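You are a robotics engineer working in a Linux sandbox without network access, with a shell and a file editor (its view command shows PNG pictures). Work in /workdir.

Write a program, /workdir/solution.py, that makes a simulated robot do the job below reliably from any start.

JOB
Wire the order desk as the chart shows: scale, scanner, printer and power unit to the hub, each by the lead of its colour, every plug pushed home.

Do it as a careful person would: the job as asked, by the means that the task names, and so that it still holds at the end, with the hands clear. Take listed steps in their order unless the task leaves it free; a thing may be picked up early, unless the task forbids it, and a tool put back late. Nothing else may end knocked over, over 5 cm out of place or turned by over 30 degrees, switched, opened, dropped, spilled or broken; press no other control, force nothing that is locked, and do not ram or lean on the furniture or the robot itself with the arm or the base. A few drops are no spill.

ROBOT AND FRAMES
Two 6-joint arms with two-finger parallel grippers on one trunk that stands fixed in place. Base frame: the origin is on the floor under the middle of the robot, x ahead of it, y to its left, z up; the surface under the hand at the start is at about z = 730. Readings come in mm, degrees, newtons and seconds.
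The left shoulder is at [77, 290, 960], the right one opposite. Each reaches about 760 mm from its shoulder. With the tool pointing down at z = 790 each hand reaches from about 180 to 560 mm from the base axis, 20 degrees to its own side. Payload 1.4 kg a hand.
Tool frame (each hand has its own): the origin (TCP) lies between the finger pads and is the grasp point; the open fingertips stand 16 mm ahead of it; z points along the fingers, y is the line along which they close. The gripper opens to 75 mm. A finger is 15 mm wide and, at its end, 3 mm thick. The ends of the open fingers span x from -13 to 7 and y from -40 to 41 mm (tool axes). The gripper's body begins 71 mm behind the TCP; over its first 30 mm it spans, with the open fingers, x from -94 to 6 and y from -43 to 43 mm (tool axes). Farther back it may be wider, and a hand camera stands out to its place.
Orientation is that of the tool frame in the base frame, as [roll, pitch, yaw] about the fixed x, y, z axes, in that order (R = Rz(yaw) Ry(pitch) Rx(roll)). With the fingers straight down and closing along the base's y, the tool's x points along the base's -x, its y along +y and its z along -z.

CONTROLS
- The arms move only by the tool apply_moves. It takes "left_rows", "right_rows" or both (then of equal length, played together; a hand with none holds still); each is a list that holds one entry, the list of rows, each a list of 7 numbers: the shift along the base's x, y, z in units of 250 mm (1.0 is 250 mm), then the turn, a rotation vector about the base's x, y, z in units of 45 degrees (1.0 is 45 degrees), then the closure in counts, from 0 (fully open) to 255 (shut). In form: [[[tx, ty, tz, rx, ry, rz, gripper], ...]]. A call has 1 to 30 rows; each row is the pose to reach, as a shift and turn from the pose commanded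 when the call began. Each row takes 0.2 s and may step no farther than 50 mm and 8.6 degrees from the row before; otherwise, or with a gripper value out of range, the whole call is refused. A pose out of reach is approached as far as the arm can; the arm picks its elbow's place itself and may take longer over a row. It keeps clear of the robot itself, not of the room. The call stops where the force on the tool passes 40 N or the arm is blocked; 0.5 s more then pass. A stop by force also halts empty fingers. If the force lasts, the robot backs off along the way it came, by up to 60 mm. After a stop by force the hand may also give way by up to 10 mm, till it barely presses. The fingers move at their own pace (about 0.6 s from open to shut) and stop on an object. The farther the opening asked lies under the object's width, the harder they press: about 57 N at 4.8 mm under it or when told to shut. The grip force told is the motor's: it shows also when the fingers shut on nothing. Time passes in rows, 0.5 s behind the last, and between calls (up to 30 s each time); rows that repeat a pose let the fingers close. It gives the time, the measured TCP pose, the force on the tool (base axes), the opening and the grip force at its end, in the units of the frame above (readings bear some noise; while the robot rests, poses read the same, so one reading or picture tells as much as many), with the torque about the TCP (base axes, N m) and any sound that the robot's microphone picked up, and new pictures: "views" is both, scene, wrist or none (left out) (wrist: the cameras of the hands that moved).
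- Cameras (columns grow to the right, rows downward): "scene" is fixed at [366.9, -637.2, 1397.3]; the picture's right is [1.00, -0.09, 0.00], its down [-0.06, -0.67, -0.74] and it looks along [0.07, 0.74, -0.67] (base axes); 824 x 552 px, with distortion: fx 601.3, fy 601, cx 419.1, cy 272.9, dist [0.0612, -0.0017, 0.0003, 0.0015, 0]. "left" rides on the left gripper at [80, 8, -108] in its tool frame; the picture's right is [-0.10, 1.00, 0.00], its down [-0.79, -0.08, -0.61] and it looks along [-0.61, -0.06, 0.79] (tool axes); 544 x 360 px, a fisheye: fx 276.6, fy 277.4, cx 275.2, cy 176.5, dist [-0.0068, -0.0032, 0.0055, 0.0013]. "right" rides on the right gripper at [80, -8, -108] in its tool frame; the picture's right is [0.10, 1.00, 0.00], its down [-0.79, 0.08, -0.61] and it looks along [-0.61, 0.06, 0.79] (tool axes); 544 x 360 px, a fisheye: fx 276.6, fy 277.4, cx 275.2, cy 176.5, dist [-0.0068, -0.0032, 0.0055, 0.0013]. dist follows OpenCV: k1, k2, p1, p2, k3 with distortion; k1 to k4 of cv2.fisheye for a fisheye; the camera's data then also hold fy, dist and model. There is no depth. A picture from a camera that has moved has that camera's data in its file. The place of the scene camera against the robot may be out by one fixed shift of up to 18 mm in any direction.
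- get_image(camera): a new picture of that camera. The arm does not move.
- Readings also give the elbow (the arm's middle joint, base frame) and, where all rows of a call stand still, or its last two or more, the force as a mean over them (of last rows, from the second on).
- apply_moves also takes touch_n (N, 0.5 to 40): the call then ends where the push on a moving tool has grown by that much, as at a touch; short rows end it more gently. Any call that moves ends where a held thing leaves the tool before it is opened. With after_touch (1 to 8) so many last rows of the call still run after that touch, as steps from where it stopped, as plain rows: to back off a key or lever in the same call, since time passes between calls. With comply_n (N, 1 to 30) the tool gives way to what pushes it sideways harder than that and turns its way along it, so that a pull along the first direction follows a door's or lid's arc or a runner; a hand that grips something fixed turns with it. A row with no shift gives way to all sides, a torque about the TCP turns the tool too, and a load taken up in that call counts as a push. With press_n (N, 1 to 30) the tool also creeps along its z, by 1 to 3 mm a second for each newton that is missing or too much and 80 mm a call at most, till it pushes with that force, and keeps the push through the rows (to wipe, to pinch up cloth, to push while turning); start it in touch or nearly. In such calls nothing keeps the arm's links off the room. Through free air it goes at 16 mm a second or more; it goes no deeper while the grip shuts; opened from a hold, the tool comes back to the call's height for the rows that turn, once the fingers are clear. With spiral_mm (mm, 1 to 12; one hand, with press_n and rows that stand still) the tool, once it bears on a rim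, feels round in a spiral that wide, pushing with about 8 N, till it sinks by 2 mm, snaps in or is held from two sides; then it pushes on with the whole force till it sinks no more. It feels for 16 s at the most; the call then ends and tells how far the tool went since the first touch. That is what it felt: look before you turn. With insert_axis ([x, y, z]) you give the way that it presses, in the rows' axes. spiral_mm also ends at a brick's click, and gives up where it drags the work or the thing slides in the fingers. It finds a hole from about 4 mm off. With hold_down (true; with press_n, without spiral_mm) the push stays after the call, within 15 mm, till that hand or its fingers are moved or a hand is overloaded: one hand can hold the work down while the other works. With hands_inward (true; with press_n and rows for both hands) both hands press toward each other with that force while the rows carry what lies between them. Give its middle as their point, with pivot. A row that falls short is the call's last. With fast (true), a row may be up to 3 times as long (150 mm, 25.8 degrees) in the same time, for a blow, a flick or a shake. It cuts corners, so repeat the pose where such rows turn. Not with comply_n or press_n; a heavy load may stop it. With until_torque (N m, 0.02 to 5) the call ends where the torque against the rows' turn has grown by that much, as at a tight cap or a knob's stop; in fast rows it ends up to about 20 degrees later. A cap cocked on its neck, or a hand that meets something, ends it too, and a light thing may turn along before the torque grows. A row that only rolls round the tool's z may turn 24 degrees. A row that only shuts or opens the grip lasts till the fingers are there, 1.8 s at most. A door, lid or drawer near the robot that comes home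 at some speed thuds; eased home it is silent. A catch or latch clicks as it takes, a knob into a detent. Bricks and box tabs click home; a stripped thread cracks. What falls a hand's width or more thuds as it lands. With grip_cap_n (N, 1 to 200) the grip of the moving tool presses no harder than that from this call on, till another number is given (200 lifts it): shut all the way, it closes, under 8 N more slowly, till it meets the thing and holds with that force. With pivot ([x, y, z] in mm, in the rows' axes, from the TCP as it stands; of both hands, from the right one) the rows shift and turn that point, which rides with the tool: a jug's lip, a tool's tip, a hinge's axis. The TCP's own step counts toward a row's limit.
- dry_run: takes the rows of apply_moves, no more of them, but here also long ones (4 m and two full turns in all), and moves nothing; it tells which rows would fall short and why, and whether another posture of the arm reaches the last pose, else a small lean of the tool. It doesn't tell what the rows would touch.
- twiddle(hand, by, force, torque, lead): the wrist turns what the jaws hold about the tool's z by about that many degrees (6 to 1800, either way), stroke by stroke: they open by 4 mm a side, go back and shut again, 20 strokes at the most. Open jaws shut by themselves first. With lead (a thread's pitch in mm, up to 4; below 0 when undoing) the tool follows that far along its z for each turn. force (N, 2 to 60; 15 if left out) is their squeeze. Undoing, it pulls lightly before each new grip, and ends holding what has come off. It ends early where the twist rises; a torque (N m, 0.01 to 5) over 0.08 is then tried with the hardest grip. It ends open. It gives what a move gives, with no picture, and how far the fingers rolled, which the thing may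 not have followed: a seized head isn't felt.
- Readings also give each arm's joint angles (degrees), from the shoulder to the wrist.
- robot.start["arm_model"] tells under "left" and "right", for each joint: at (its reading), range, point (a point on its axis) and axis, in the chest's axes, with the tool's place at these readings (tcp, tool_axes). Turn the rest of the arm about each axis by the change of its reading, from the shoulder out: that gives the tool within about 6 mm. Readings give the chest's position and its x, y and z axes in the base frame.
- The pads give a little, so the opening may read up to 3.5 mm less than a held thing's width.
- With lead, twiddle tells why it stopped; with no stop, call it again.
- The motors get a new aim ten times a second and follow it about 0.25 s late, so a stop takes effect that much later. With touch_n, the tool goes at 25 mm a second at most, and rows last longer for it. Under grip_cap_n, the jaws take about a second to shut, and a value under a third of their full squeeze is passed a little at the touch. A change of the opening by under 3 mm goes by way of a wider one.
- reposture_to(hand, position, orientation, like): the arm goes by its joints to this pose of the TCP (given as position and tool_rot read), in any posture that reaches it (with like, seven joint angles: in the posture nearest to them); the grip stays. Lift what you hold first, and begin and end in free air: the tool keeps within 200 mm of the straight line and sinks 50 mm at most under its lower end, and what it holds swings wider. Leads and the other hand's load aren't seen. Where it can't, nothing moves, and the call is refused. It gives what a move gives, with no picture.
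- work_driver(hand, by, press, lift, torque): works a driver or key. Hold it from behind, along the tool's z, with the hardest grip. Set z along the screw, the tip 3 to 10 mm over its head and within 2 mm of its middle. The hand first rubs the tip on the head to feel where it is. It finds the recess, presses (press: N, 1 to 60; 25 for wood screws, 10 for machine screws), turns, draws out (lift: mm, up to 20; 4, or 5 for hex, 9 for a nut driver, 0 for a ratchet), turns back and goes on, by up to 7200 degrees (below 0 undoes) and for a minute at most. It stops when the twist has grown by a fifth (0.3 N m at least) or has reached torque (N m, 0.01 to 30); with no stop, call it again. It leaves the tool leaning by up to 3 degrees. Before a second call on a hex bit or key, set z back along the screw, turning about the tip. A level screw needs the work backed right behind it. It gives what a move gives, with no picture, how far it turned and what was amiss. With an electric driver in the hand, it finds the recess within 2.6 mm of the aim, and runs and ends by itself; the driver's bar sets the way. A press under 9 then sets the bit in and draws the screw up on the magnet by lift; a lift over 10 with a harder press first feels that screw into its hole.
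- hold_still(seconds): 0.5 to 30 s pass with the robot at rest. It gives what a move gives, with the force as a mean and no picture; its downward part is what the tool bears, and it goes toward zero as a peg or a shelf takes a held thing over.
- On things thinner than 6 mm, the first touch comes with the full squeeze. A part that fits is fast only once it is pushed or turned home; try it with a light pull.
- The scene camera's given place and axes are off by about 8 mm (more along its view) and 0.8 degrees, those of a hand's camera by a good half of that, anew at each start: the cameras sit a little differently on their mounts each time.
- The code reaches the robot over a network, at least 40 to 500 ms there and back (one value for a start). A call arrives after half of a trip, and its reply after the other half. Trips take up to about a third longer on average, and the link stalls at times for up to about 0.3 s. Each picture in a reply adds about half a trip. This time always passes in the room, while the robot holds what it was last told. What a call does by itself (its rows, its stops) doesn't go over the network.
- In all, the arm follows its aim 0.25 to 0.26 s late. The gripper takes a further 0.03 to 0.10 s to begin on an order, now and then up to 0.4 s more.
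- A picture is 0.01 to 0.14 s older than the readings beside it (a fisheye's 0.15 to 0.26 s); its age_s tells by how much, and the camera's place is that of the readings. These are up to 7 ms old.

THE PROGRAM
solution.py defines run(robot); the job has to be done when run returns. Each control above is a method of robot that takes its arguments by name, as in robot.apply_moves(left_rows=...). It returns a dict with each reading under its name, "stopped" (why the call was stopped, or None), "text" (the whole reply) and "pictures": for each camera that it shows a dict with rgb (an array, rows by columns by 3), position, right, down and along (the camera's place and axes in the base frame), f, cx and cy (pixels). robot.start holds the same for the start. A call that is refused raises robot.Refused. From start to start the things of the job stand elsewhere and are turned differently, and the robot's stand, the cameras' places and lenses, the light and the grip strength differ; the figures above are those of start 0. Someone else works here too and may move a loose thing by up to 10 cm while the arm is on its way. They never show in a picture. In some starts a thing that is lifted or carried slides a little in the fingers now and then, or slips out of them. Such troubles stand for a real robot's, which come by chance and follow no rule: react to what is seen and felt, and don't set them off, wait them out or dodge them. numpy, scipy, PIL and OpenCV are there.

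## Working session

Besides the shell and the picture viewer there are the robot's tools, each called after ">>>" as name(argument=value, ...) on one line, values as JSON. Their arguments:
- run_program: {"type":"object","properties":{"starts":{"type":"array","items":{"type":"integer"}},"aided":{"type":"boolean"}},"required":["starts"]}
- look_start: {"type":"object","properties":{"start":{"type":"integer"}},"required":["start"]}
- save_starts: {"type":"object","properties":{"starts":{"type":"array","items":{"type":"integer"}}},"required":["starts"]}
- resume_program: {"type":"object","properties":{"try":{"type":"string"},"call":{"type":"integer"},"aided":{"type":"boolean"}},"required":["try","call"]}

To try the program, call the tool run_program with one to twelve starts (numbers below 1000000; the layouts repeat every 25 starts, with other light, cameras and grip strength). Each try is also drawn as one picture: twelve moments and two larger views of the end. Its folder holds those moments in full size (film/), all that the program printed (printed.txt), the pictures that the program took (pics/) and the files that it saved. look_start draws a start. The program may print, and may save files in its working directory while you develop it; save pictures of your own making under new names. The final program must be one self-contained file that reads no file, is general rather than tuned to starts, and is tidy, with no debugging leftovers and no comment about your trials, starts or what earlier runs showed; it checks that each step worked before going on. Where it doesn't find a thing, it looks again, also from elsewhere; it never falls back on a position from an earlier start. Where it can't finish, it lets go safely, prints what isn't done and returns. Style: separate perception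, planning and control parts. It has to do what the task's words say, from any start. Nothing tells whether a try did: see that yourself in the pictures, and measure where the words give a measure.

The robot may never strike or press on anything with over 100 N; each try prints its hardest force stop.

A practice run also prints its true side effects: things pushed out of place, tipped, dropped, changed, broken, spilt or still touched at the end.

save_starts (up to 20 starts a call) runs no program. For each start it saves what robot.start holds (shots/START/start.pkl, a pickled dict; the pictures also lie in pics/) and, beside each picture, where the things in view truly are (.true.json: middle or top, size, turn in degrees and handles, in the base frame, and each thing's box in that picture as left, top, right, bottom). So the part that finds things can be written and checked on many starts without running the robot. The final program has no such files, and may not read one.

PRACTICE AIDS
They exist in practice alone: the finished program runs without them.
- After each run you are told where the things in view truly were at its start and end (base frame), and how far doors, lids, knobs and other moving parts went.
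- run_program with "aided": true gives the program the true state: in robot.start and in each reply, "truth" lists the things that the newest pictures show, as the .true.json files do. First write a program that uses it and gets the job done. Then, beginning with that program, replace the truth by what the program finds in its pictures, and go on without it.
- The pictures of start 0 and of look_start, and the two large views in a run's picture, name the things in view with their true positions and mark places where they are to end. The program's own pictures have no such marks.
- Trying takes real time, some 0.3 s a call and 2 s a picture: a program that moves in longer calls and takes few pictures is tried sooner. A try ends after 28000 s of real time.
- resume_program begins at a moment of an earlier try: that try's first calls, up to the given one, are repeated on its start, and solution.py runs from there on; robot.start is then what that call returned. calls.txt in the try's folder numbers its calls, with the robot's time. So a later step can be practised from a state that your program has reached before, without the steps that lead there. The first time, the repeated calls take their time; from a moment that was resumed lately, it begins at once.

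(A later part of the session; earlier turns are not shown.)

View /workdir/v/b.png

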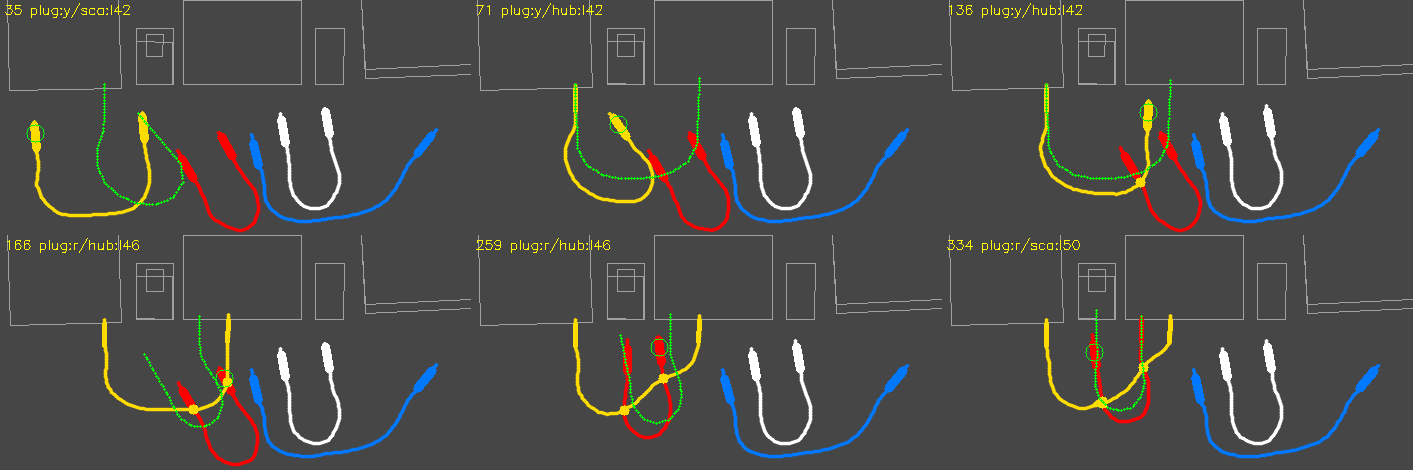

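View /workdir/v/a.png

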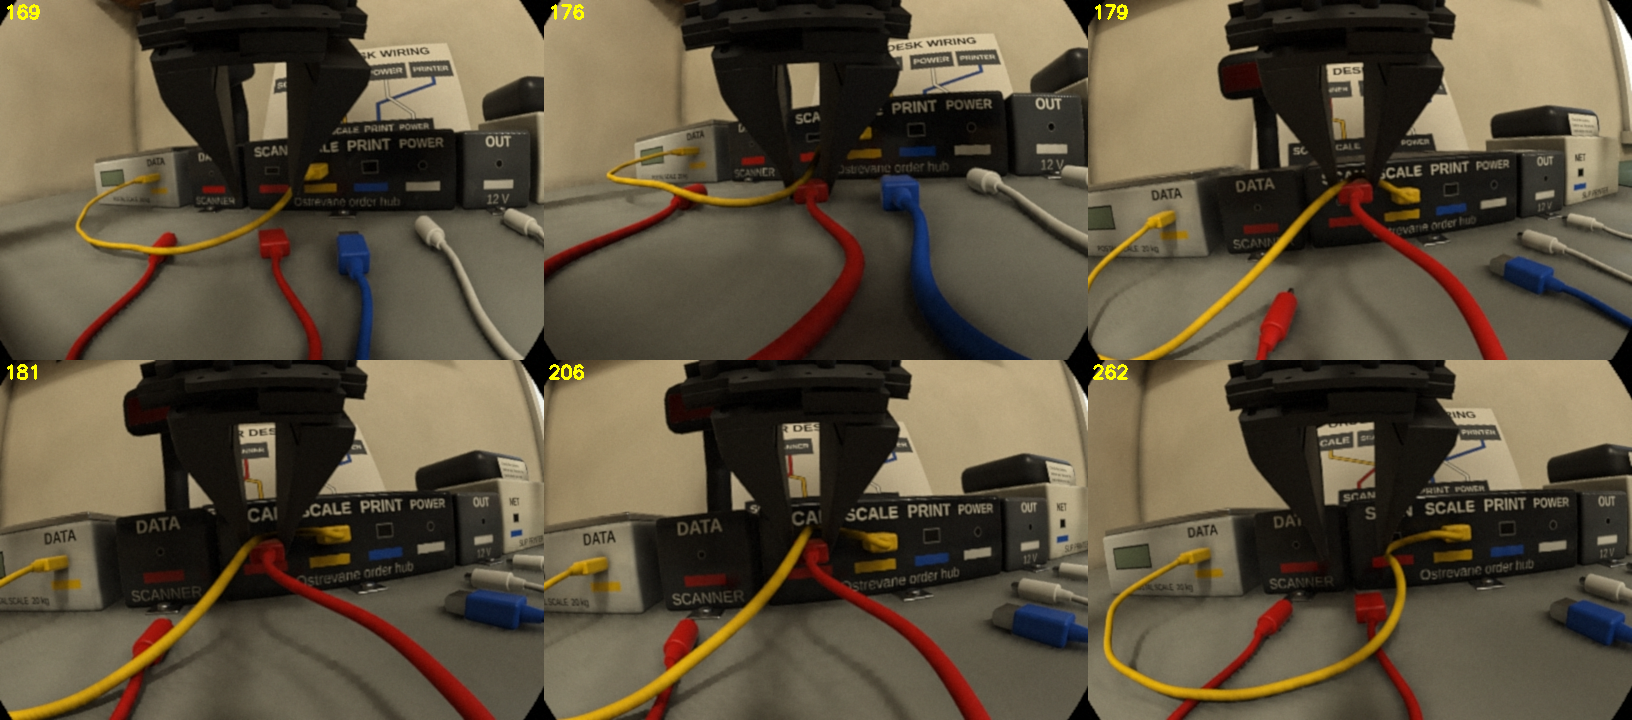

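```bash
cd /workdir; ls; wc -l src/*.py; cat build.py
```

```text
A.pkl
A_keep.pkl
T.pkl
T0.pkl
__pycache__
ba0.py
ba1.pkl
ba1.py
ba2.py
banks.py
boot.py
build.py
build_t.py
build_t2.py
build_t3.py
cal_lead.py
cal_plug.py
cal_plug2.py
clean_t.py
dev.py
dg.sh
ds.py
ed.py
ev_find.py
ev_show.py
ev_sum.py
exp.py
fr.py
fr2.py
fr3.py
fr4.py
geo.py
grip.py
head.py
head2.py
headviews.pkl
inh.py
kin.py
lay.py
lg.sh
lib.py
meas_t.py
mom.py
moments.pkl
mont.py
mv.py
off.py
pics
pl.py
plv.py
probe.py
runs
rv.py
sb.sh
sets.pkl
shim.py
shots
sol_013.py
solution.py
src
src_013
src_020
src_024
start0
t1.py
t_find.py
top.py
v
    93 src/a_head.py
    70 src/b_print.py
   143 src/b_things.py
    51 src/b_zarm.py
    82 src/c_view.py
   118 src/d_fronts.py
    61 src/e_hand.py
   187 src/f_desk.py
    91 src/g_plugs.py
   245 src/h_find.py
   158 src/h_lead.py
   121 src/i_lead.py
   380 src/i_plan.py
   144 src/k_hand.py
   545 src/l_job.py
  2489 total
import glob,sys,re
src=''.join(open(f).read() for f in sorted(glob.glob('/workdir/src/*.py')))
if sys.argv[1]=='dev':
    shim=open('/workdir/shim.py').read()
    if len(sys.argv)>2:
        import pickle,os
        d=os.path.dirname(sys.argv[2]);c=pickle.load(open(sys.argv[2],'rb'))
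        f=d+'/start.pkl' if os.path.exists(d+'/start.pkl') else 'shots/%s/start.pkl'%d.split('start')[-1]
        c['start']=pickle.load(open(f,'rb'))
        for p in c['start']['pictures'].values(): p.pop('rgb',None)
        shim=shim.replace('RESUME = None','RESUME = pickle.loads(%r)'%pickle.dumps(c))
    src+=shim
else:
    src=''.join(l for l in src.splitlines(True) if not re.match(r'\s*(note\w*\(|checkpoint\(|robot = Spy|job = resumed)',l))
compile(src,'solution.py','exec')
open('/workdir/solution.py','w').write(src);print(len(src.splitlines()),'lines')
```

```bash
cd /workdir; cat src/i_plan.py
```

```text
# ======================================================================================
# Planning
# ======================================================================================

FINGERS_DOWN = np.diag([-1.0, 1.0, -1.0])
FINGER_ROOM = 12.0
TRAVEL_Z = DESK_Z + 80.0
MOVE_COST = 3.5

# Grips as (tilt, back): those with which a plug can go into a socket, and steeper ones to move it about.
PLUGGING_GRIPS = ((42, 23), (46, 25), (50, 27))
MOVING_GRIPS = ((-10, 6), (5, 9), (20, 14), (35, 19))

# Where a plug cannot be taken in line, the hand comes askew by one of these, and the fingers turn it as they shut.
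SKEWS = (0, -15, 15, -25, 25)

# Where the hand may wait before it comes down to a plug, as (back, up), the best first.
HOVERS = ((6, 38), (20, 36), (-8, 38), (10, 26), (30, 28))


@dataclass(frozen=True)
class Station:
    """A place to look from, by how far it lies to the left of the hub's middle and back from its front."""
    side: str
    left: float
    back: float = 150.0
    tilt: float = 18.0
    yaw: float = 0.0

    def may_show(self, port):
        return self.left > -100 if port.colour in ("red", "yellow") else self.left < 100


STATIONS = (Station("left", 110), Station("left", 300), Station("right", -70), Station("right", -260))
OTHER_STATIONS = (Station("left", 200, 175, 10, 20), Station("right", -170, 175, 10, -15), Station("left", 20, 175, 10),
                  Station("right", 30, 175, 10, -10), Station("left", 390, 175, 10), Station("right", -350, 175, 10),
                  Station("left", 260, 130, 25, 20), Station("right", -120, 130, 5, 20), Station("left", 160, 130, 5, -20))


def facing(point, yaw, tilt):
    """Tool pose with the fingers swung forward from straight down by `tilt`, the camera behind them."""
    return Pose(heading(yaw, tilt) @ FINGERS_DOWN, point)


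def meets_stand(tool, margin=4.0):
    """Whether the hand's camera would come too near the front edge of the robot's own stand."""
    x, _, z = tool.out([80, 0, -108]) - margin
    return x < (194 if z < 874 else 146)


def grip_on(shape, tilt, back):
    """The tool's pose in a plug's frame: `back` behind its shoulder, the fingertips level with its underside."""
    lowest = 6 * np.sin(np.radians(tilt)) + 16 * np.cos(np.radians(tilt))
    return facing([-back, 0, lowest - shape.height / 2 - 0.4], 0, tilt)


def level(plug, skew=0.0):
    """The pose that a plug would have lying flat on the desk where it is, turned by `skew`."""
    return lying(plug.shape, plug.middle, yaw_of(plug.pose.R[:, 0]) + skew)


@dataclass(eq=False)
class Step:
    """One hand takes a plug and plugs it in ("plug"), lays it down at a spot ("move"), pulls it out of its socket
    to lay it down ("unplug") or pushes it home again ("press"); or it draws a piece of the bare lead to a spot ("draw")."""
    kind: str
    port: Port
    plug: Plug
    side: str
    grip: Pose
    cost: float
    skew: float = 0.0
    spot: Pose = None

    def grasp(self, plug):
        return level(plug, self.skew) @ self.grip


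def taking(plug, grip, skew=0.0):
    """The low points of a lying plug and of the hand that comes down round it and shuts."""
    shape = plug.shape
    axis = [(x, 0, 1.5 - shape.height / 2) for x in np.arange(-shape.length, 1, 4)]
    fingers = [grip.out(hand_points(gap)) for gap in (shape.width, shape.width + FINGER_ROOM)]
    points = level(plug, skew).out(np.vstack([axis, *fingers]))
    return points[points[:, 2] < DESK_Z + SOCKET_HEIGHT + 10]


def askew(plug):
    """A cost for a plug that does not point toward the devices."""
    return (yaw_of(plug.pose.R[:, 0]) / 55) ** 2


class Planner:
    """Finds out where the hands can go, and by which ways."""

    def __init__(self, desk, linkages):
        self.desk, self.linkages = desk, linkages

    def room(self, tool, gap):
        return self.desk.clearance(tool.out(hand_points(gap)))

    def room_along(self, start, end, gap):
        return min(self.room(pose, gap) for pose in between(start, end, 10, 10))

    def strain(self, side, tool, margin=2.0):
        """From 0 for a pose that an arm takes with ease to 1 at a joint's end; infinite where it cannot."""
        linkage = self.linkages[side]
        if meets_stand(tool, 2 * margin):
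            return np.inf
        angles = linkage.solve(tool, linkage.at)
        spare = np.minimum(angles - linkage.range[:, 0], linkage.range[:, 1] - angles).min()
        if (spare < 2 + 2 * margin or np.abs(linkage.pose(angles).step_to(tool)).max() > 0.5
                or self.desk.clearance(linkage.wrist_points(angles)) < Linkage.WRIST_RADIUS + 1.5 * margin):
            return np.inf
        return max(0.0, 1 - spare / 35)

    def over(self, grasp, gap):
        """Where the hand waits and looks before it comes down to a grasp."""
        ahead = np.array([grasp.R[1, 1], -grasp.R[0, 1], 0])
        poses = [grasp.shifted([0, 0, up] - back * ahead) for back, up in HOVERS]
        if self.room_along(grasp, poses[0], gap) > 8 and not meets_stand(poses[0]):
            return poses[0]
        return max(poses, key=lambda pose: min(self.room_along(grasp, pose, gap), 8) - 20 * meets_stand(pose))

    def can_take(self, side, grasp, shape, margin=2.0):
        gap = shape.width + FINGER_ROOM
        if self.room(grasp, gap) < margin or np.isinf(self.strain(side, grasp, margin)):
            return False
        over = self.over(grasp, gap)
        return self.room_along(grasp, over, gap) > margin and np.isfinite(self.strain(side, over, margin))

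    def route(self, start, goal, gap, carried=0.0):
        """Waypoints to a goal: up, across clear of the devices and of the plugs in them, and down."""
        points = np.vstack([hand_points(gap), goal.into(goal.p + [carried, 0, -11])])
        routes = []
        for z, back in itertools.product((TRAVEL_Z, TRAVEL_Z + 55), range(0, 160, 10)):
            ends = [Pose(pose.R, [min(pose.p[0], max(start.p[0], goal.p[0]) - back), pose.p[1], max(pose.p[2], z)])
                    for pose in (start, goal)]
            across = [ends[0]] + between(*ends, 15, 10)
            lack = max(0.0, 16 - min(self.desk.clearance(pose.out(points)) for pose in across))
            routes.append((lack + 4 * any(map(meets_stand, across)), ends))
            if not routes[-1][0]:
                break
        ends = min(routes, key=lambda entry: entry[0])[1]
        rise = Pose(start.R, [start.p[0] - min(start.p[0] - ends[0].p[0], 25), *ends[0].p[1:]])
        return [rise, *ends, goal] if self.room(rise, gap) > 8 else [*ends, goal]

    def room_at(self, port, grip):
        """How near the hand comes to a device while the plug goes in."""
        socket = self.desk.socket(port)
        return min(self.room(socket @ Pose(None, [-back, 0, 0]) @ grip, port.shape.width + 4) for back in (0, port.shape.tip + 8))

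    def grips_for(self, port):
        """Grips with which a plug can go home, each with a cost for how near the hand comes to a device."""
        grips = [(grip_on(port.shape, tilt, back), 0.05 * (tilt - 42)) for tilt, back in PLUGGING_GRIPS]
        grips = [(grip, cost + max(0.0, 4 - self.room_at(port, grip))) for grip, cost in grips]
        least = min(cost for _, cost in grips)
        return [(grip, cost - least) for grip, cost in grips if cost < least + 1.5]

    def is_cramped(self, port):
        return not any(self.room_at(port, grip) > 1.5 and np.isfinite(self.side_cost(side, port, grip))
                       for grip, _ in self.grips_for(port) for side in self.linkages)

    def before(self, port, grip):
        """Where the hand waits and looks before it goes to a socket."""
        socket, gap = self.desk.socket(port), port.shape.width + FINGER_ROOM
        poses = [socket @ Pose(None, [-40 - port.shape.tip, aside, 22]) @ grip for aside in (0, 12, -12, 24, -24)]
        return max(poses, key=lambda pose: min(self.room(pose, gap), 10))

    def side_cost(self, side, port, grip):
        """A cost for working at a socket with this hand."""
        socket = self.desk.socket(port)
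        across = (self.desk.pose("bank").p[1] / 2 - socket.p[1]) * (1 if side == "left" else -1)
        return max(0.0, across) / 60 + 2 * self.strain(side, socket @ grip)

    def socket_steps(self, kind, port, cost):
        grip = min(self.grips_for(port), key=lambda entry: entry[1])[0]
        return [Step(kind, port, seated_plug(self.desk, port), side, grip, cost + self.side_cost(side, port, grip))
                for side in self.linkages]

    def ways_to_take(self, port, plug, grips, skews=SKEWS):
        """The steps in which a hand gets at a lying thing with one of some grips, given as (kind, grip, cost)."""
        for skew in skews:
            steps = [Step(kind, port, plug, side, grip, cost + abs(skew) / 15, skew)
                     for kind, grip, cost in grips for side in self.linkages]
            steps = [step for step in steps if self.can_take(step.side, step.grasp(plug), plug.shape)]
            for step in steps:
                grasp = step.grasp(plug)
                squeeze = 1.5 * plug.doubt + 2 - self.room(grasp, plug.shape.width + FINGER_ROOM)
                step.cost += 2 * self.strain(step.side, grasp) + max(0.0, squeeze) / 5
            if steps:
                return steps
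        return []


def moving_grips(kind, shape, best_tilt):
    return [(kind, grip_on(shape, tilt, back), MOVE_COST + abs(tilt - best_tilt) / 40) for tilt, back in MOVING_GRIPS]


def with_lead(leads, lead):
    return tuple(lead if other.colour == lead.colour else other for other in leads)


class Outlook:
    """Chooses the next step by looking ahead over all orders of plugging in, for one in which no lead hinders another.

    A state of the desk is a tuple of leads. `history` lists the steps that were tried before.
    """

    HOPELESS = 12.0
    TROUBLED = 4.0

    def __init__(self, planner, history):
        self.planner, self.desk, self.history = planner, planner.desk, history
        self.closed = {}
        for name in ("plugged", "ways", "clash", "snag", "troubles", "hindrance", "rest"):
            setattr(self, name, lru_cache(None)(getattr(self, name)))

    def work(self, leads):
        return [(lead, port) for lead in leads for port in lead.loose_ports if self.desk.knows(port)]

    def plugged(self, lead, port):
        after = with_plug_at(lead, port, self.desk.socket(port))
        return after if after.loose_ports else self.closed.setdefault(lead.colour, after)

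    def staleness(self, step):
        """A cost for doing again what was done before, above all with the same hand and at the same place."""
        return sum(1.5 * (step.kind != "plug") + 0.7 * (old.side == step.side)
                   + 1.5 * (np.linalg.norm(old.plug.middle - step.plug.middle) < 20)
                   for old in self.history if (old.kind, old.port) == (step.kind, step.port))

    def ways(self, lead, port):
        """The steps in which a hand gets at a port's loose plug, with their costs apart from any lead in the way."""
        plug = lead.ends[port]
        grips = [("plug", grip, cost) for grip, cost in self.planner.grips_for(port)] + moving_grips("move", plug.shape, 30)
        steps = self.planner.ways_to_take(port, plug, grips)
        for step in steps:
            step.cost += askew(plug) + 4 * max(0.0, 0.8 - plug.score) + self.staleness(step)
            step.cost += self.planner.side_cost(step.side, port, step.grip) if step.kind == "plug" else 0.0
        return steps

    def clash(self, plug, grip, skew, other):
        if other.colour == plug.colour:
            return clash(other, taking(plug, grip, skew), spared=plug.middle)
        return clash(other, taking(plug, grip, skew), plug.doubt)

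    def snag(self, lead, port, other):
        return 0.0 if other is lead else snag(lead, lead.ends[port], self.desk.socket(port), other)

    def troubles(self, lead, port, other):
        """For each of the ways to take a plug, a cost for another lead being in the way, or its own."""
        clashes = [self.clash(step.plug, step.grip, step.skew, other) for step in self.ways(lead, port)]
        return np.array(clashes) + self.snag(lead, port, other)

    def costs(self, leads, lead, port):
        """The cost of getting a plug home by each of the ways; after a move it has yet to be taken again."""
        costs = [step.cost + 2.5 * (step.kind == "move") for step in self.ways(lead, port)]
        return costs + sum(self.troubles(lead, port, other) for other in leads)

    def rest(self, leads):
        """The least cost of all that is left to do, and the ports that are troublesome in that order."""
        plans = []
        for lead, port in self.work(leads):
            cost = self.costs(leads, lead, port).min(initial=self.HOPELESS)
            later, troubled = self.rest(with_lead(leads, self.plugged(lead, port)))
            plans.append((cost + later, troubled + [port] * int(cost > self.TROUBLED)))
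        return min(plans, key=lambda plan: plan[0], default=(0.0, []))

    def hindrance(self, lead, port, other):
        """A quick guess at `troubles`, by the usual grip alone."""
        return self.clash(lead.ends[port], grip_on(port.shape, *PLUGGING_GRIPS[0]), 0, other) + self.snag(lead, port, other)

    def glance(self, leads, changed):
        """A quick guess at how well a lead that was moved will lie among the others."""
        leads = with_lead(leads, changed)
        raised = [self.plugged(lead, port) for lead, port in self.work(leads) if lead is not changed]
        cost = sum(self.hindrance(lead, port, changed) for lead, port in self.work(leads) if lead is not changed)
        for _, port in self.work([changed]):
            plug = changed.ends[port]
            grasp = level(plug) @ grip_on(port.shape, *PLUGGING_GRIPS[0])
            cost += (askew(plug) + 4 * meets_stand(grasp, 12) + 3 * max(0.0, 0.8 - plug.score)
                     + np.clip(20 - self.planner.room(grasp, port.shape.width + FINGER_ROOM), 0, 30) / 4
                     + sum(self.hindrance(changed, port, other) for other in leads)
                     + 0.3 * sum(self.hindrance(changed, port, other) for other in raised))
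        return cost

    def judged(self, leads, options, count=3):
        """The few that look best of some (step with a spot, its lead afterward), with all that they leave to do."""
        options = [(step, after) for step, after in options if not is_taut(after, step.spot.p)]
        options.sort(key=lambda option: option[0].cost + self.glance(leads, option[1]))
        reached = ((step, after) for step, after in options if self.planner.can_take(step.side, step.spot @ step.grip, step.plug.shape))
        return [(step, self.rest(with_lead(leads, after))[0]) for step, after in itertools.islice(reached, count)]

    def ending_at(self, leads, lead, step, spot, cost):
        """A step with a spot to go to, and with the cost of the other leads on the way there."""
        points = taking(replace(step.plug, pose=spot), step.grip)
        cost += sum(snag(lead, step.plug, spot, other) + clash(other, points, 3.0) for other in leads if other is not lead)
        return replace(step, spot=spot, cost=step.cost + cost)

    def layings(self, leads, lead, step):
        """Good spots for a plug that a step takes, in front of its port and in line with it."""
        socket, options = self.desk.socket(step.port), []
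        for back, aside in itertools.product((50, 70, 90, 110, 130), range(-80, 81, 20)):
            spot = lying(step.port.shape, socket.out([-back, aside, 0]), yaw_of(socket.R[:, 0]))
            cost = abs(aside) / 100 + abs(back - 80) / 100
            options.append((self.ending_at(leads, lead, step, spot, cost), with_plug_at(lead, step.port, spot)))
        return self.judged(leads, options)

    def spot_for(self, leads, step):
        """The best spot for a plug that has been lifted, or None. `leads` are by colour, as they lay before."""
        layings = self.layings(tuple(leads.values()), leads[step.port.colour], step)
        return min(layings, key=lambda option: option[0].cost + option[1])[0].spot if layings else None

    def cheapest(self, leads, steps):
        """Of some steps that take a lying thing, a list of the best one, with the cost of the leads in its way."""
        steps = [(step, sum(self.clash(step.plug, step.grip, step.skew, other) for other in leads)) for step in steps]
        steps = [replace(step, cost=step.cost + cost) for step, cost in steps if cost < 8]
        return sorted(steps, key=lambda step: step.cost)[:1]

    def drawings(self, leads, lead, port):
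        """Good ways to shift a lead, and the port's plug with it, by a piece of it."""
        options = []
        for link, pieces in pieces_of(lead, port).items():
            ways = [way for piece in pieces for way in self.planner.ways_to_take(port, piece, moving_grips("draw", PIECE, 8), [0])]
            for step, yaw, far in itertools.product(self.cheapest(leads, ways), range(0, 360, 45), (45, 90)):
                spot = step.plug.pose.shifted(far * heading(yaw)[:, 0])
                cost = 1.5 + far / 100 + self.staleness(step)
                options.append((self.ending_at(leads, lead, step, spot, cost), with_piece_at(lead, link, step.plug, spot)))
        return self.judged(leads, options)

    def remedies(self, leads, lead, port):
        """The steps that put one end of a lead elsewhere, each with the cost of all that it leaves to do."""
        if port in self.desk.seated:
            step = min(self.planner.socket_steps("unplug", port, 2 * MOVE_COST), key=lambda step: step.cost)
            steps = [replace(step, cost=step.cost + self.staleness(step))]
        else:
            steps = self.cheapest(leads, [way for way in self.ways(lead, port) if way.kind == "move"])
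        return [option for step in steps for option in self.layings(leads, lead, step)] + self.drawings(leads, lead, port)

    def next_step(self, leads):
        """The most promising step, or None."""
        options = []
        for lead, port in self.work(leads):
            later = self.rest(with_lead(leads, self.plugged(lead, port)))[0] - 0.3 * (MATE[port] in self.desk.seated)
            snags = sum(self.snag(lead, port, other) for other in leads)
            for step in self.cheapest(leads, [way for way in self.ways(lead, port) if way.kind == "plug"]):
                options.append((step.cost + snags + later, step))
        unaided, troubled = self.rest(leads)
        hindered = [(lead, port) for lead, port in self.work(leads) if port in troubled]
        hindering = [(other, end) for lead, port in hindered for other in leads if self.hindrance(lead, port, other) > 2
                     for end in filter(self.desk.knows, other.ends)]
        for lead, port in dict.fromkeys(hindered + hindering):
            options += [(step.cost + later + 30 * (later > unaided - 1), step) for step, later in self.remedies(leads, lead, port)]
        note_options(unaided, troubled, options)
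        return min((option for option in options if np.isfinite(option[0])), key=lambda option: option[0], default=(0, None))[1]


class Search:
    """Where across a socket's mouth the way in may be, after the places that were tried in vain."""

    def __init__(self):
        line = np.arange(-6, 6.01, 0.2)
        self.places = np.stack(np.meshgrid(line, line, indexing="ij"), -1)
        distance = np.linalg.norm(self.places / [0.9, 1.1], axis=-1)
        self.belief = np.exp(-0.5 * distance ** 2) + 0.03 * np.exp(-0.5 * (distance / 2.2) ** 2)

    def _catch(self, place):
        return 0.85 / (1 + (np.linalg.norm(self.places - place, axis=-1) / 1.1) ** 6)

    def best(self):
        return self.places[np.unravel_index(np.argmax(cv2.GaussianBlur(self.belief, (0, 0), 3.5)), self.belief.shape)]

    def promise(self, place):
        """The chance at a place, against that at the best one."""
        return (self.belief * self._catch(place)).sum() / (self.belief * self._catch(self.best())).sum()

    def rule_out(self, place):
        self.belief *= 1 - self._catch(place)
```

```bash
cd /workdir; cat src/i_lead.py src/h_lead.py
```

```text
# ======================================================================================
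# Planning: what a lead does when it is moved
# ======================================================================================

class Chain:
    """A lead seen from above, as a springy chain that rubs on the desk. Its first and last links are the plugs."""

    LINKS = 14
    RUB, PLUG_RUB = 7.2e-6, 2.9e-3

    def __init__(self, lead):
        self.lead, self.plugs = lead, list(lead.ends.values())
        self.nodes = np.vstack([self.plugs[0].pose.p, lead.curve[::len(lead.curve) // 12], self.plugs[1].pose.p])[:, :2]
        links = np.diff(self.nodes, axis=0)
        self.lengths, self.yaws = np.linalg.norm(links, axis=1), np.unwrap(np.arctan2(links[:, 1], links[:, 0]))
        self.rest = REST_BENDS[lead.colour] * np.sign(self.yaws[-1] - self.yaws[0] + 0.5)
        self.stiffness = np.r_[2, np.ones(11), 2] * 240 / LEAD_LENGTH[lead.colour]
        self.rub = np.r_[np.array([0.6, 0.4]) * self.PLUG_RUB, self.RUB * self.lengths[2:-1], np.array([0.4, 0.6]) * self.PLUG_RUB]
        self.seated = {link for link, plug in zip((0, self.LINKS - 1), self.plugs) if plug.raised}

    def settle(self, held):
        """Finds the new rest, with the links in `held` at their given nodes and the seated plugs where they are."""
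        wanted, pinned = self.nodes.copy(), np.zeros(len(self.nodes), bool)
        for link in self.seated | held.keys():
            wanted[link:link + 2], pinned[link:link + 2] = held.get(link, self.nodes[link:link + 2]), True
        x = np.r_[self.nodes[0], self.yaws]
        bend, behind = np.diff(np.eye(len(x))[2:], axis=0), np.tri(self.LINKS + 1, self.LINKS, -1)
        springs = bend.T * self.stiffness
        for softness in (100.0, *[4.0] * 8):
            self.yaws, links = x[2:], self.lengths * np.stack([np.cos(x[2:]), np.sin(x[2:])])
            self.nodes = x[:2] + behind @ links.T
            miss = self.nodes - wanted
            weights = np.tile(np.where(pinned, 0.1, self.rub / np.sqrt((miss ** 2).sum(1) + softness)), 2)
            jacobian = np.hstack([np.repeat(np.eye(2), len(miss), 0), np.vstack([-behind * links[1], behind * links[0]])])
            x = x - np.linalg.solve(springs @ bend + jacobian.T * weights @ jacobian,
                                    springs @ (bend @ x - self.rest) + jacobian.T @ (weights * miss.T.ravel()))

    def take(self, link, *frames):
        """Moves a link along with a frame, from the first of its poses to the last, and lets go of it."""
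        held = frames[0].into(np.column_stack([self.nodes[link:link + 2], [frames[0].p[2]] * 2]))
        for start, goal in zip(frames, frames[1:]):
            for pose in between(start, goal, 35, 30):
                self.settle({link: pose.out(held)[:, :2]})
        self.seated = self.seated | {link} if is_raised(frames[-1]) else self.seated - {link}
        self.settle({})
        return self.outcome()

    def outcome(self):
        heights, plugs, run = np.full(len(self.nodes), LEAD_RADIUS), [], run_along(self.nodes)
        for link, plug, (shoulder, boot) in zip((0, self.LINKS - 1), self.plugs, (self.nodes[:2], self.nodes[:-3:-1])):
            pose = lying(plug.shape, shoulder - unit(shoulder - boot) * plug.shape.length / 2, yaw_of(shoulder - boot))
            if link in self.seated:
                pose.p[2] = DESK_Z + SOCKET_HEIGHT
                heights = np.maximum(heights, sag(run - run[max(link, 1)]))
            moved = np.linalg.norm(pose.p - plug.pose.p)
            plugs.append(replace(plug, pose=pose, doubt=min(2 + 0.3 * moved, 10), score=max(plug.score, min(moved / 40, 0.8))))
        return Lead(plugs, np.column_stack([self.nodes, DESK_Z + heights])[1:-1], self.lead.dips)


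def with_plug_at(lead, port, goal):
    """A lead as it will lie once a port's plug has been put into a socket or laid down at a spot."""
    goals = [goal @ Pose(None, [-50, 0, 0]), goal] if is_raised(goal) else [goal]
    return Chain(lead).take((Chain.LINKS - 1) * ENDS[lead.colour].index(port), level(lead.ends[port]), *goals)


def with_piece_at(lead, link, piece, goal):
    """A lead as it will lie once a piece of it has been drawn to a goal."""
    return Chain(lead).take(link, piece.pose, goal)


def pieces_of(lead, port):
    """The links behind a port's plug where the bare lead lies low, each with likenesses of a plug lying there either way."""
    curve, pieces = lead.curve[::len(lead.curve) // 12], {}
    for link in range(2, 8) if port == ENDS[lead.colour][0] else range(11, 5, -1):
        start, end = curve[link - 1], curve[link]
        if max(start[2], end[2]) < DESK_Z + 12:
            pieces[link] = [Plug(lead.colour, PIECE, lying(PIECE, (start + end) / 2, yaw_of(way))) for way in (end - start, start - end)]
    return pieces


def is_taut(lead, point):
    """Whether a lead that is held at a point pulls on a plug that is in its socket."""
    run = lead.run_to(point)
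    return any(plug.raised and np.linalg.norm(plug.tip - point) > 0.8 * lead.run_from(port, run) for port, plug in lead.ends.items())


def clash(lead, points, doubt=0.0, spared=None):
    """A cost, up to 12, for how much things with these points would bear on a lead as they come down.

    The stretch of the lead round the point `spared` does not count.
    """
    near = np.linalg.norm(lead.points - points.mean(0), axis=1) < 110
    if spared is not None:
        near &= np.abs(lead.run - lead.run_to(spared)) > 45
    if not near.any():
        return 0.0
    radius, top = lead.radius[near, None], lead.points[near, 2:] + lead.radius[near, None]
    apart = np.linalg.norm(lead.points[near, None, :2] - points[:, :2], axis=-1) - radius
    spread = np.hypot(5.0 if lead.foreseen else 2.5, doubt)
    hit = 1 / (1 + np.exp(np.minimum(1.7 * (apart - 2.5) / spread, 30)))
    depth = np.clip((top - points[:, 2]) / np.minimum(top - DESK_Z, 25), 0, 1)
    stiffness = np.interp(lead.from_socket[near], [45, 75, 115, 170], [12, 6, 4.5, 3.5])
    return float((np.maximum(stiffness, 7 * (radius[:, 0] > LEAD_RADIUS)) * (hit * depth).max(1)).max())


def snag(lead, held, goal, other):
    """A cost for lifting a lead's plug, or a piece of it, and carrying it to a goal while another lead lies over this one.

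    It is worst if the hand passes over that other lead, which is then hooked and taken along.
    """
    lifted, start = 0.0, lead.run_to(held.middle)
    for mine, theirs in crossings(lead.points, other.points) * Lead.SPACING:
        known = [(abs(run - mine), chance) for colour, run, chance in lead.dips if colour == other.colour and abs(run - mine) < 50]
        chance = min(known)[1] if known else float(other.foreseen or other.at(theirs)[2] > DESK_Z + 10)
        lifted = max(lifted, chance * np.interp(abs(mine - start), [55, 115, 205], [1, 0.6, 0.15]))
    path = np.array([held.middle, goal.out([-50 * is_raised(goal), 0, 0]), goal.p])
    if lifted and len(crossings(path, other.points)):
        return 10 * lifted
    return lifted * (2.5 if other.loose_ports else 0.5)


# ======================================================================================
# Perception: the courses of the leads
# ======================================================================================

def sag(run, reach=100.0):
    """Height above the desk of a lead's middle line, so far behind a plug that is in its socket."""
    return LEAD_RADIUS + (SOCKET_HEIGHT - LEAD_RADIUS) * np.exp(-(run / reach) ** 2)


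def run_along(line):
    return np.r_[0, np.cumsum(np.linalg.norm(np.diff(line, axis=0), axis=1))]


def crossings(first, second):
    """Where two lines of points cross in their first two axes, as pairs of (broken) numbers of their points."""
    def cross(a, b):
        return a[..., 0] * b[..., 1] - a[..., 1] * b[..., 0]

    u, v = np.diff(first, axis=0)[:, None], np.diff(second, axis=0)[None]
    apart = second[None, :-1] - first[:-1, None]
    s, t = (cross(apart, other) / (cross(u, v) + 1e-12) for other in (v, u))
    i, j = np.nonzero((s >= 0) & (s < 1) & (t >= 0) & (t < 1))
    return np.column_stack([i + s[i, j], j + t[i, j]])


class Lead:
    """A lead's middle line from tip to tip: from the plug for its left port, along `curve`, to the other plug.

    `dips` lists its crossings with other leads, as (their colour, the run to there, the chance that it is the lower).
    """

    SPACING = 5.0

    def __init__(self, plugs, curve, dips=None):
        self.colour, self.curve = plugs[0].colour, curve
        self.ends = dict(zip(ENDS[self.colour], plugs))
        self.foreseen, self.dips = dips is not None, dips or []
        line = np.vstack([plugs[0].tip, curve, plugs[1].tip])
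        run = run_along(line)
        self.run = np.arange(0, run[-1], self.SPACING)
        self.points = np.stack([np.interp(self.run, run, axis) for axis in line.T], 1)
        self.radius, self.from_socket = np.full(len(self.run), LEAD_RADIUS), np.full(len(self.run), 500.0)
        for port, plug in self.ends.items():
            behind = self.run_from(port, self.run) - plug.shape.tip
            self.radius[(behind > -2) & (behind < plug.shape.length + 2)] = plug.shape.width / 2
            if plug.raised:
                self.from_socket = np.minimum(self.from_socket, behind)

    @property
    def loose_ports(self):
        return [port for port, plug in self.ends.items() if not plug.raised]

    def run_from(self, port, run):
        """Turns a run from the first tip into one from the tip of a port's plug, or back."""
        return run if port == ENDS[self.colour][0] else self.run[-1] - run

    def run_to(self, point):
        return self.run[np.argmin(np.linalg.norm(self.points - point, axis=1))]

    def at(self, run):
        return np.stack([np.interp(run, self.run, axis) for axis in self.points.T], -1)


def lead_misses(sightings, colour, points):
    """How little the pictures show a lead of this colour at some points (0 to 1; middling where unseen)."""
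    total, weights = 0.35 * 0.15, 0.15
    for sighting in sightings:
        miss, weight = sighting.misses(colour, points)
        total, weights = total + miss * weight, weights + weight
    return total / weights


def feel_along(sightings, desk, port, plug, links, kept=600):
    """The likeliest ways of a lead from a plug's boot, in links of a 24th of it: their points, last yaws and costs."""
    length, rest = LEAD_LENGTH[port.colour] / 24, REST_BENDS[port.colour] * (0.5 if port == ENDS[port.colour][0] else -0.5)
    bends = np.radians(np.arange(-40.0, 41, 5))
    reaches = np.array([70.0, 95, 125, 170] if plug.raised else [1e-3])
    ways = np.tile(plug.boot, (len(reaches), 1, 1))
    yaws, costs = np.full(len(reaches), np.radians(yaw_of(-plug.pose.R[:, 0]))), np.zeros(len(reaches))
    for link in range(links):
        parent, bend = (grid.ravel() for grid in np.meshgrid(np.arange(len(ways)), bends))
        yaw, points = yaws[parent] + bend, ways[parent, -1]
        points[:, :2] += length * np.stack([np.cos(yaw), np.sin(yaw)], 1)
        points[:, 2] = DESK_Z + sag((link + 1) * length, reaches[parent])
        cost = (costs[parent] + 1.5 * (bend - np.interp(link / 2, range(len(rest)), rest)) ** 2
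                + lead_misses(sightings, port.colour, points) + 2 * (desk.distances(points) < 0))
        order = np.argsort(cost)
        cells = np.round(np.column_stack([points / 3, yaw / 0.2]))[order] @ [1e9, 1e6, 1e3, 1]
        best = order[np.sort(np.unique(cells, return_index=True)[1])[:kept]]
        ways = np.concatenate([ways[parent[best]], points[best, None]], 1)
        yaws, costs, reaches = yaw[best], cost[best], reaches[parent[best]]
    return ways, yaws, costs


def trace_between(sightings, desk, ends):
    """The lead between its two plugs, felt out from both."""
    (out, out_yaws, out_costs), (back, back_yaws, back_costs) = (feel_along(sightings, desk, *end, 12) for end in ends.items())
    apart = np.linalg.norm((out[:, None, -1] - back[None, :, -1]) * [1, 1, 0.5], axis=-1)
    kink = np.radians(wrap(np.degrees(out_yaws[:, None] - back_yaws) + 180))
    first, second = np.unravel_index(np.argmin(out_costs[:, None] + back_costs + apart / 8 + 1.5 * kink ** 2), apart.shape)
    joint = (out[first, -1] + back[second, -1]) / 2
    return Lead(list(ends.values()), np.vstack([out[first, :-1], joint, back[second, -2::-1]]))


def trace_from(sightings, desk, port, plug):
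    """The lead from its one known plug. The other plug is guessed, and has no score."""
    curve, shape = feel_along(sightings, desk, port, plug, 24)[0][0], MATE[port].shape
    way = unit(curve[-1] - curve[-2])
    guess = Plug(port.colour, shape, lying(shape, curve[-1] + way * (Shape.BOOT + shape.length / 2), yaw_of(way)), score=0.0)
    return Lead([plug, guess], curve) if port == ENDS[port.colour][0] else Lead([guess, plug], curve[::-1])


def unbroken(sighting, lead, run, half=18):
    """Whether a picture shows a lead in one piece round a place on it; None where it does not show both sides."""
    pixels = sighting.view.pixel(lead.at(run + np.arange(-40, 41, 2.0)))
    corner = np.round(pixels[len(pixels) // 2]).astype(int) - half
    window = cv2.getRectSubPix(sighting.covers[lead.colour], (2 * half + 1,) * 2, tuple(map(float, corner + half)))
    pieces = cv2.connectedComponents((window > 0.5).astype(np.uint8))[1]
    if not pieces.any():
        return None
    away, nearest = ndimage.distance_transform_edt(pieces == 0, return_indices=True)
    inside = np.round(pixels - corner).astype(int)
    inside = inside[(np.abs(inside - half) <= half - 2).all(1)]
    sides = inside[[0, -1]][:, ::-1].T
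    if away[tuple(sides)].max() > 6:
        return None
    first, last = pieces[tuple(nearest[:, sides[0], sides[1]])]
    return first == last


def chance_under(sightings, lead, other, runs):
    """The chance that a lead passes under another at a crossing: the upper one shows unbroken there."""
    votes = np.clip((other.at(runs[1])[2] - lead.at(runs[0])[2]) / 10, -0.9, 0.9)
    for sighting in sightings:
        seen = crossings(sighting.view.pixel(lead.points), sighting.view.pixel(other.points)) * Lead.SPACING
        for mine, theirs in seen[np.abs(seen - runs).max(1) < 30]:
            whole = unbroken(sighting, lead, mine), unbroken(sighting, other, theirs)
            if None not in whole:
                votes += int(whole[1]) - int(whole[0])
    return float(np.clip(0.5 + 0.6 * votes, 0, 1))


def find_leads(sightings, desk, plugs):
    """The leads of which a plug is known, by colour. `plugs` are the loose ones."""
    known = {**plugs, **{port: seated_plug(desk, port) for port in filter(desk.knows, desk.seated)}}
    leads = {}
    for colour, ports in ENDS.items():
        ends = {port: known[port] for port in ports if port in known}
        if ends:
            leads[colour] = trace_between(sightings, desk, ends) if len(ends) == 2 else trace_from(sightings, desk, *ends.popitem())
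    for lead, other in itertools.combinations(leads.values(), 2):
        for runs in crossings(lead.points, other.points) * Lead.SPACING:
            chance = chance_under(sightings, lead, other, runs)
            lead.dips.append((other.colour, runs[0], chance))
            other.dips.append((lead.colour, runs[1], 1 - chance))
    return leads
```

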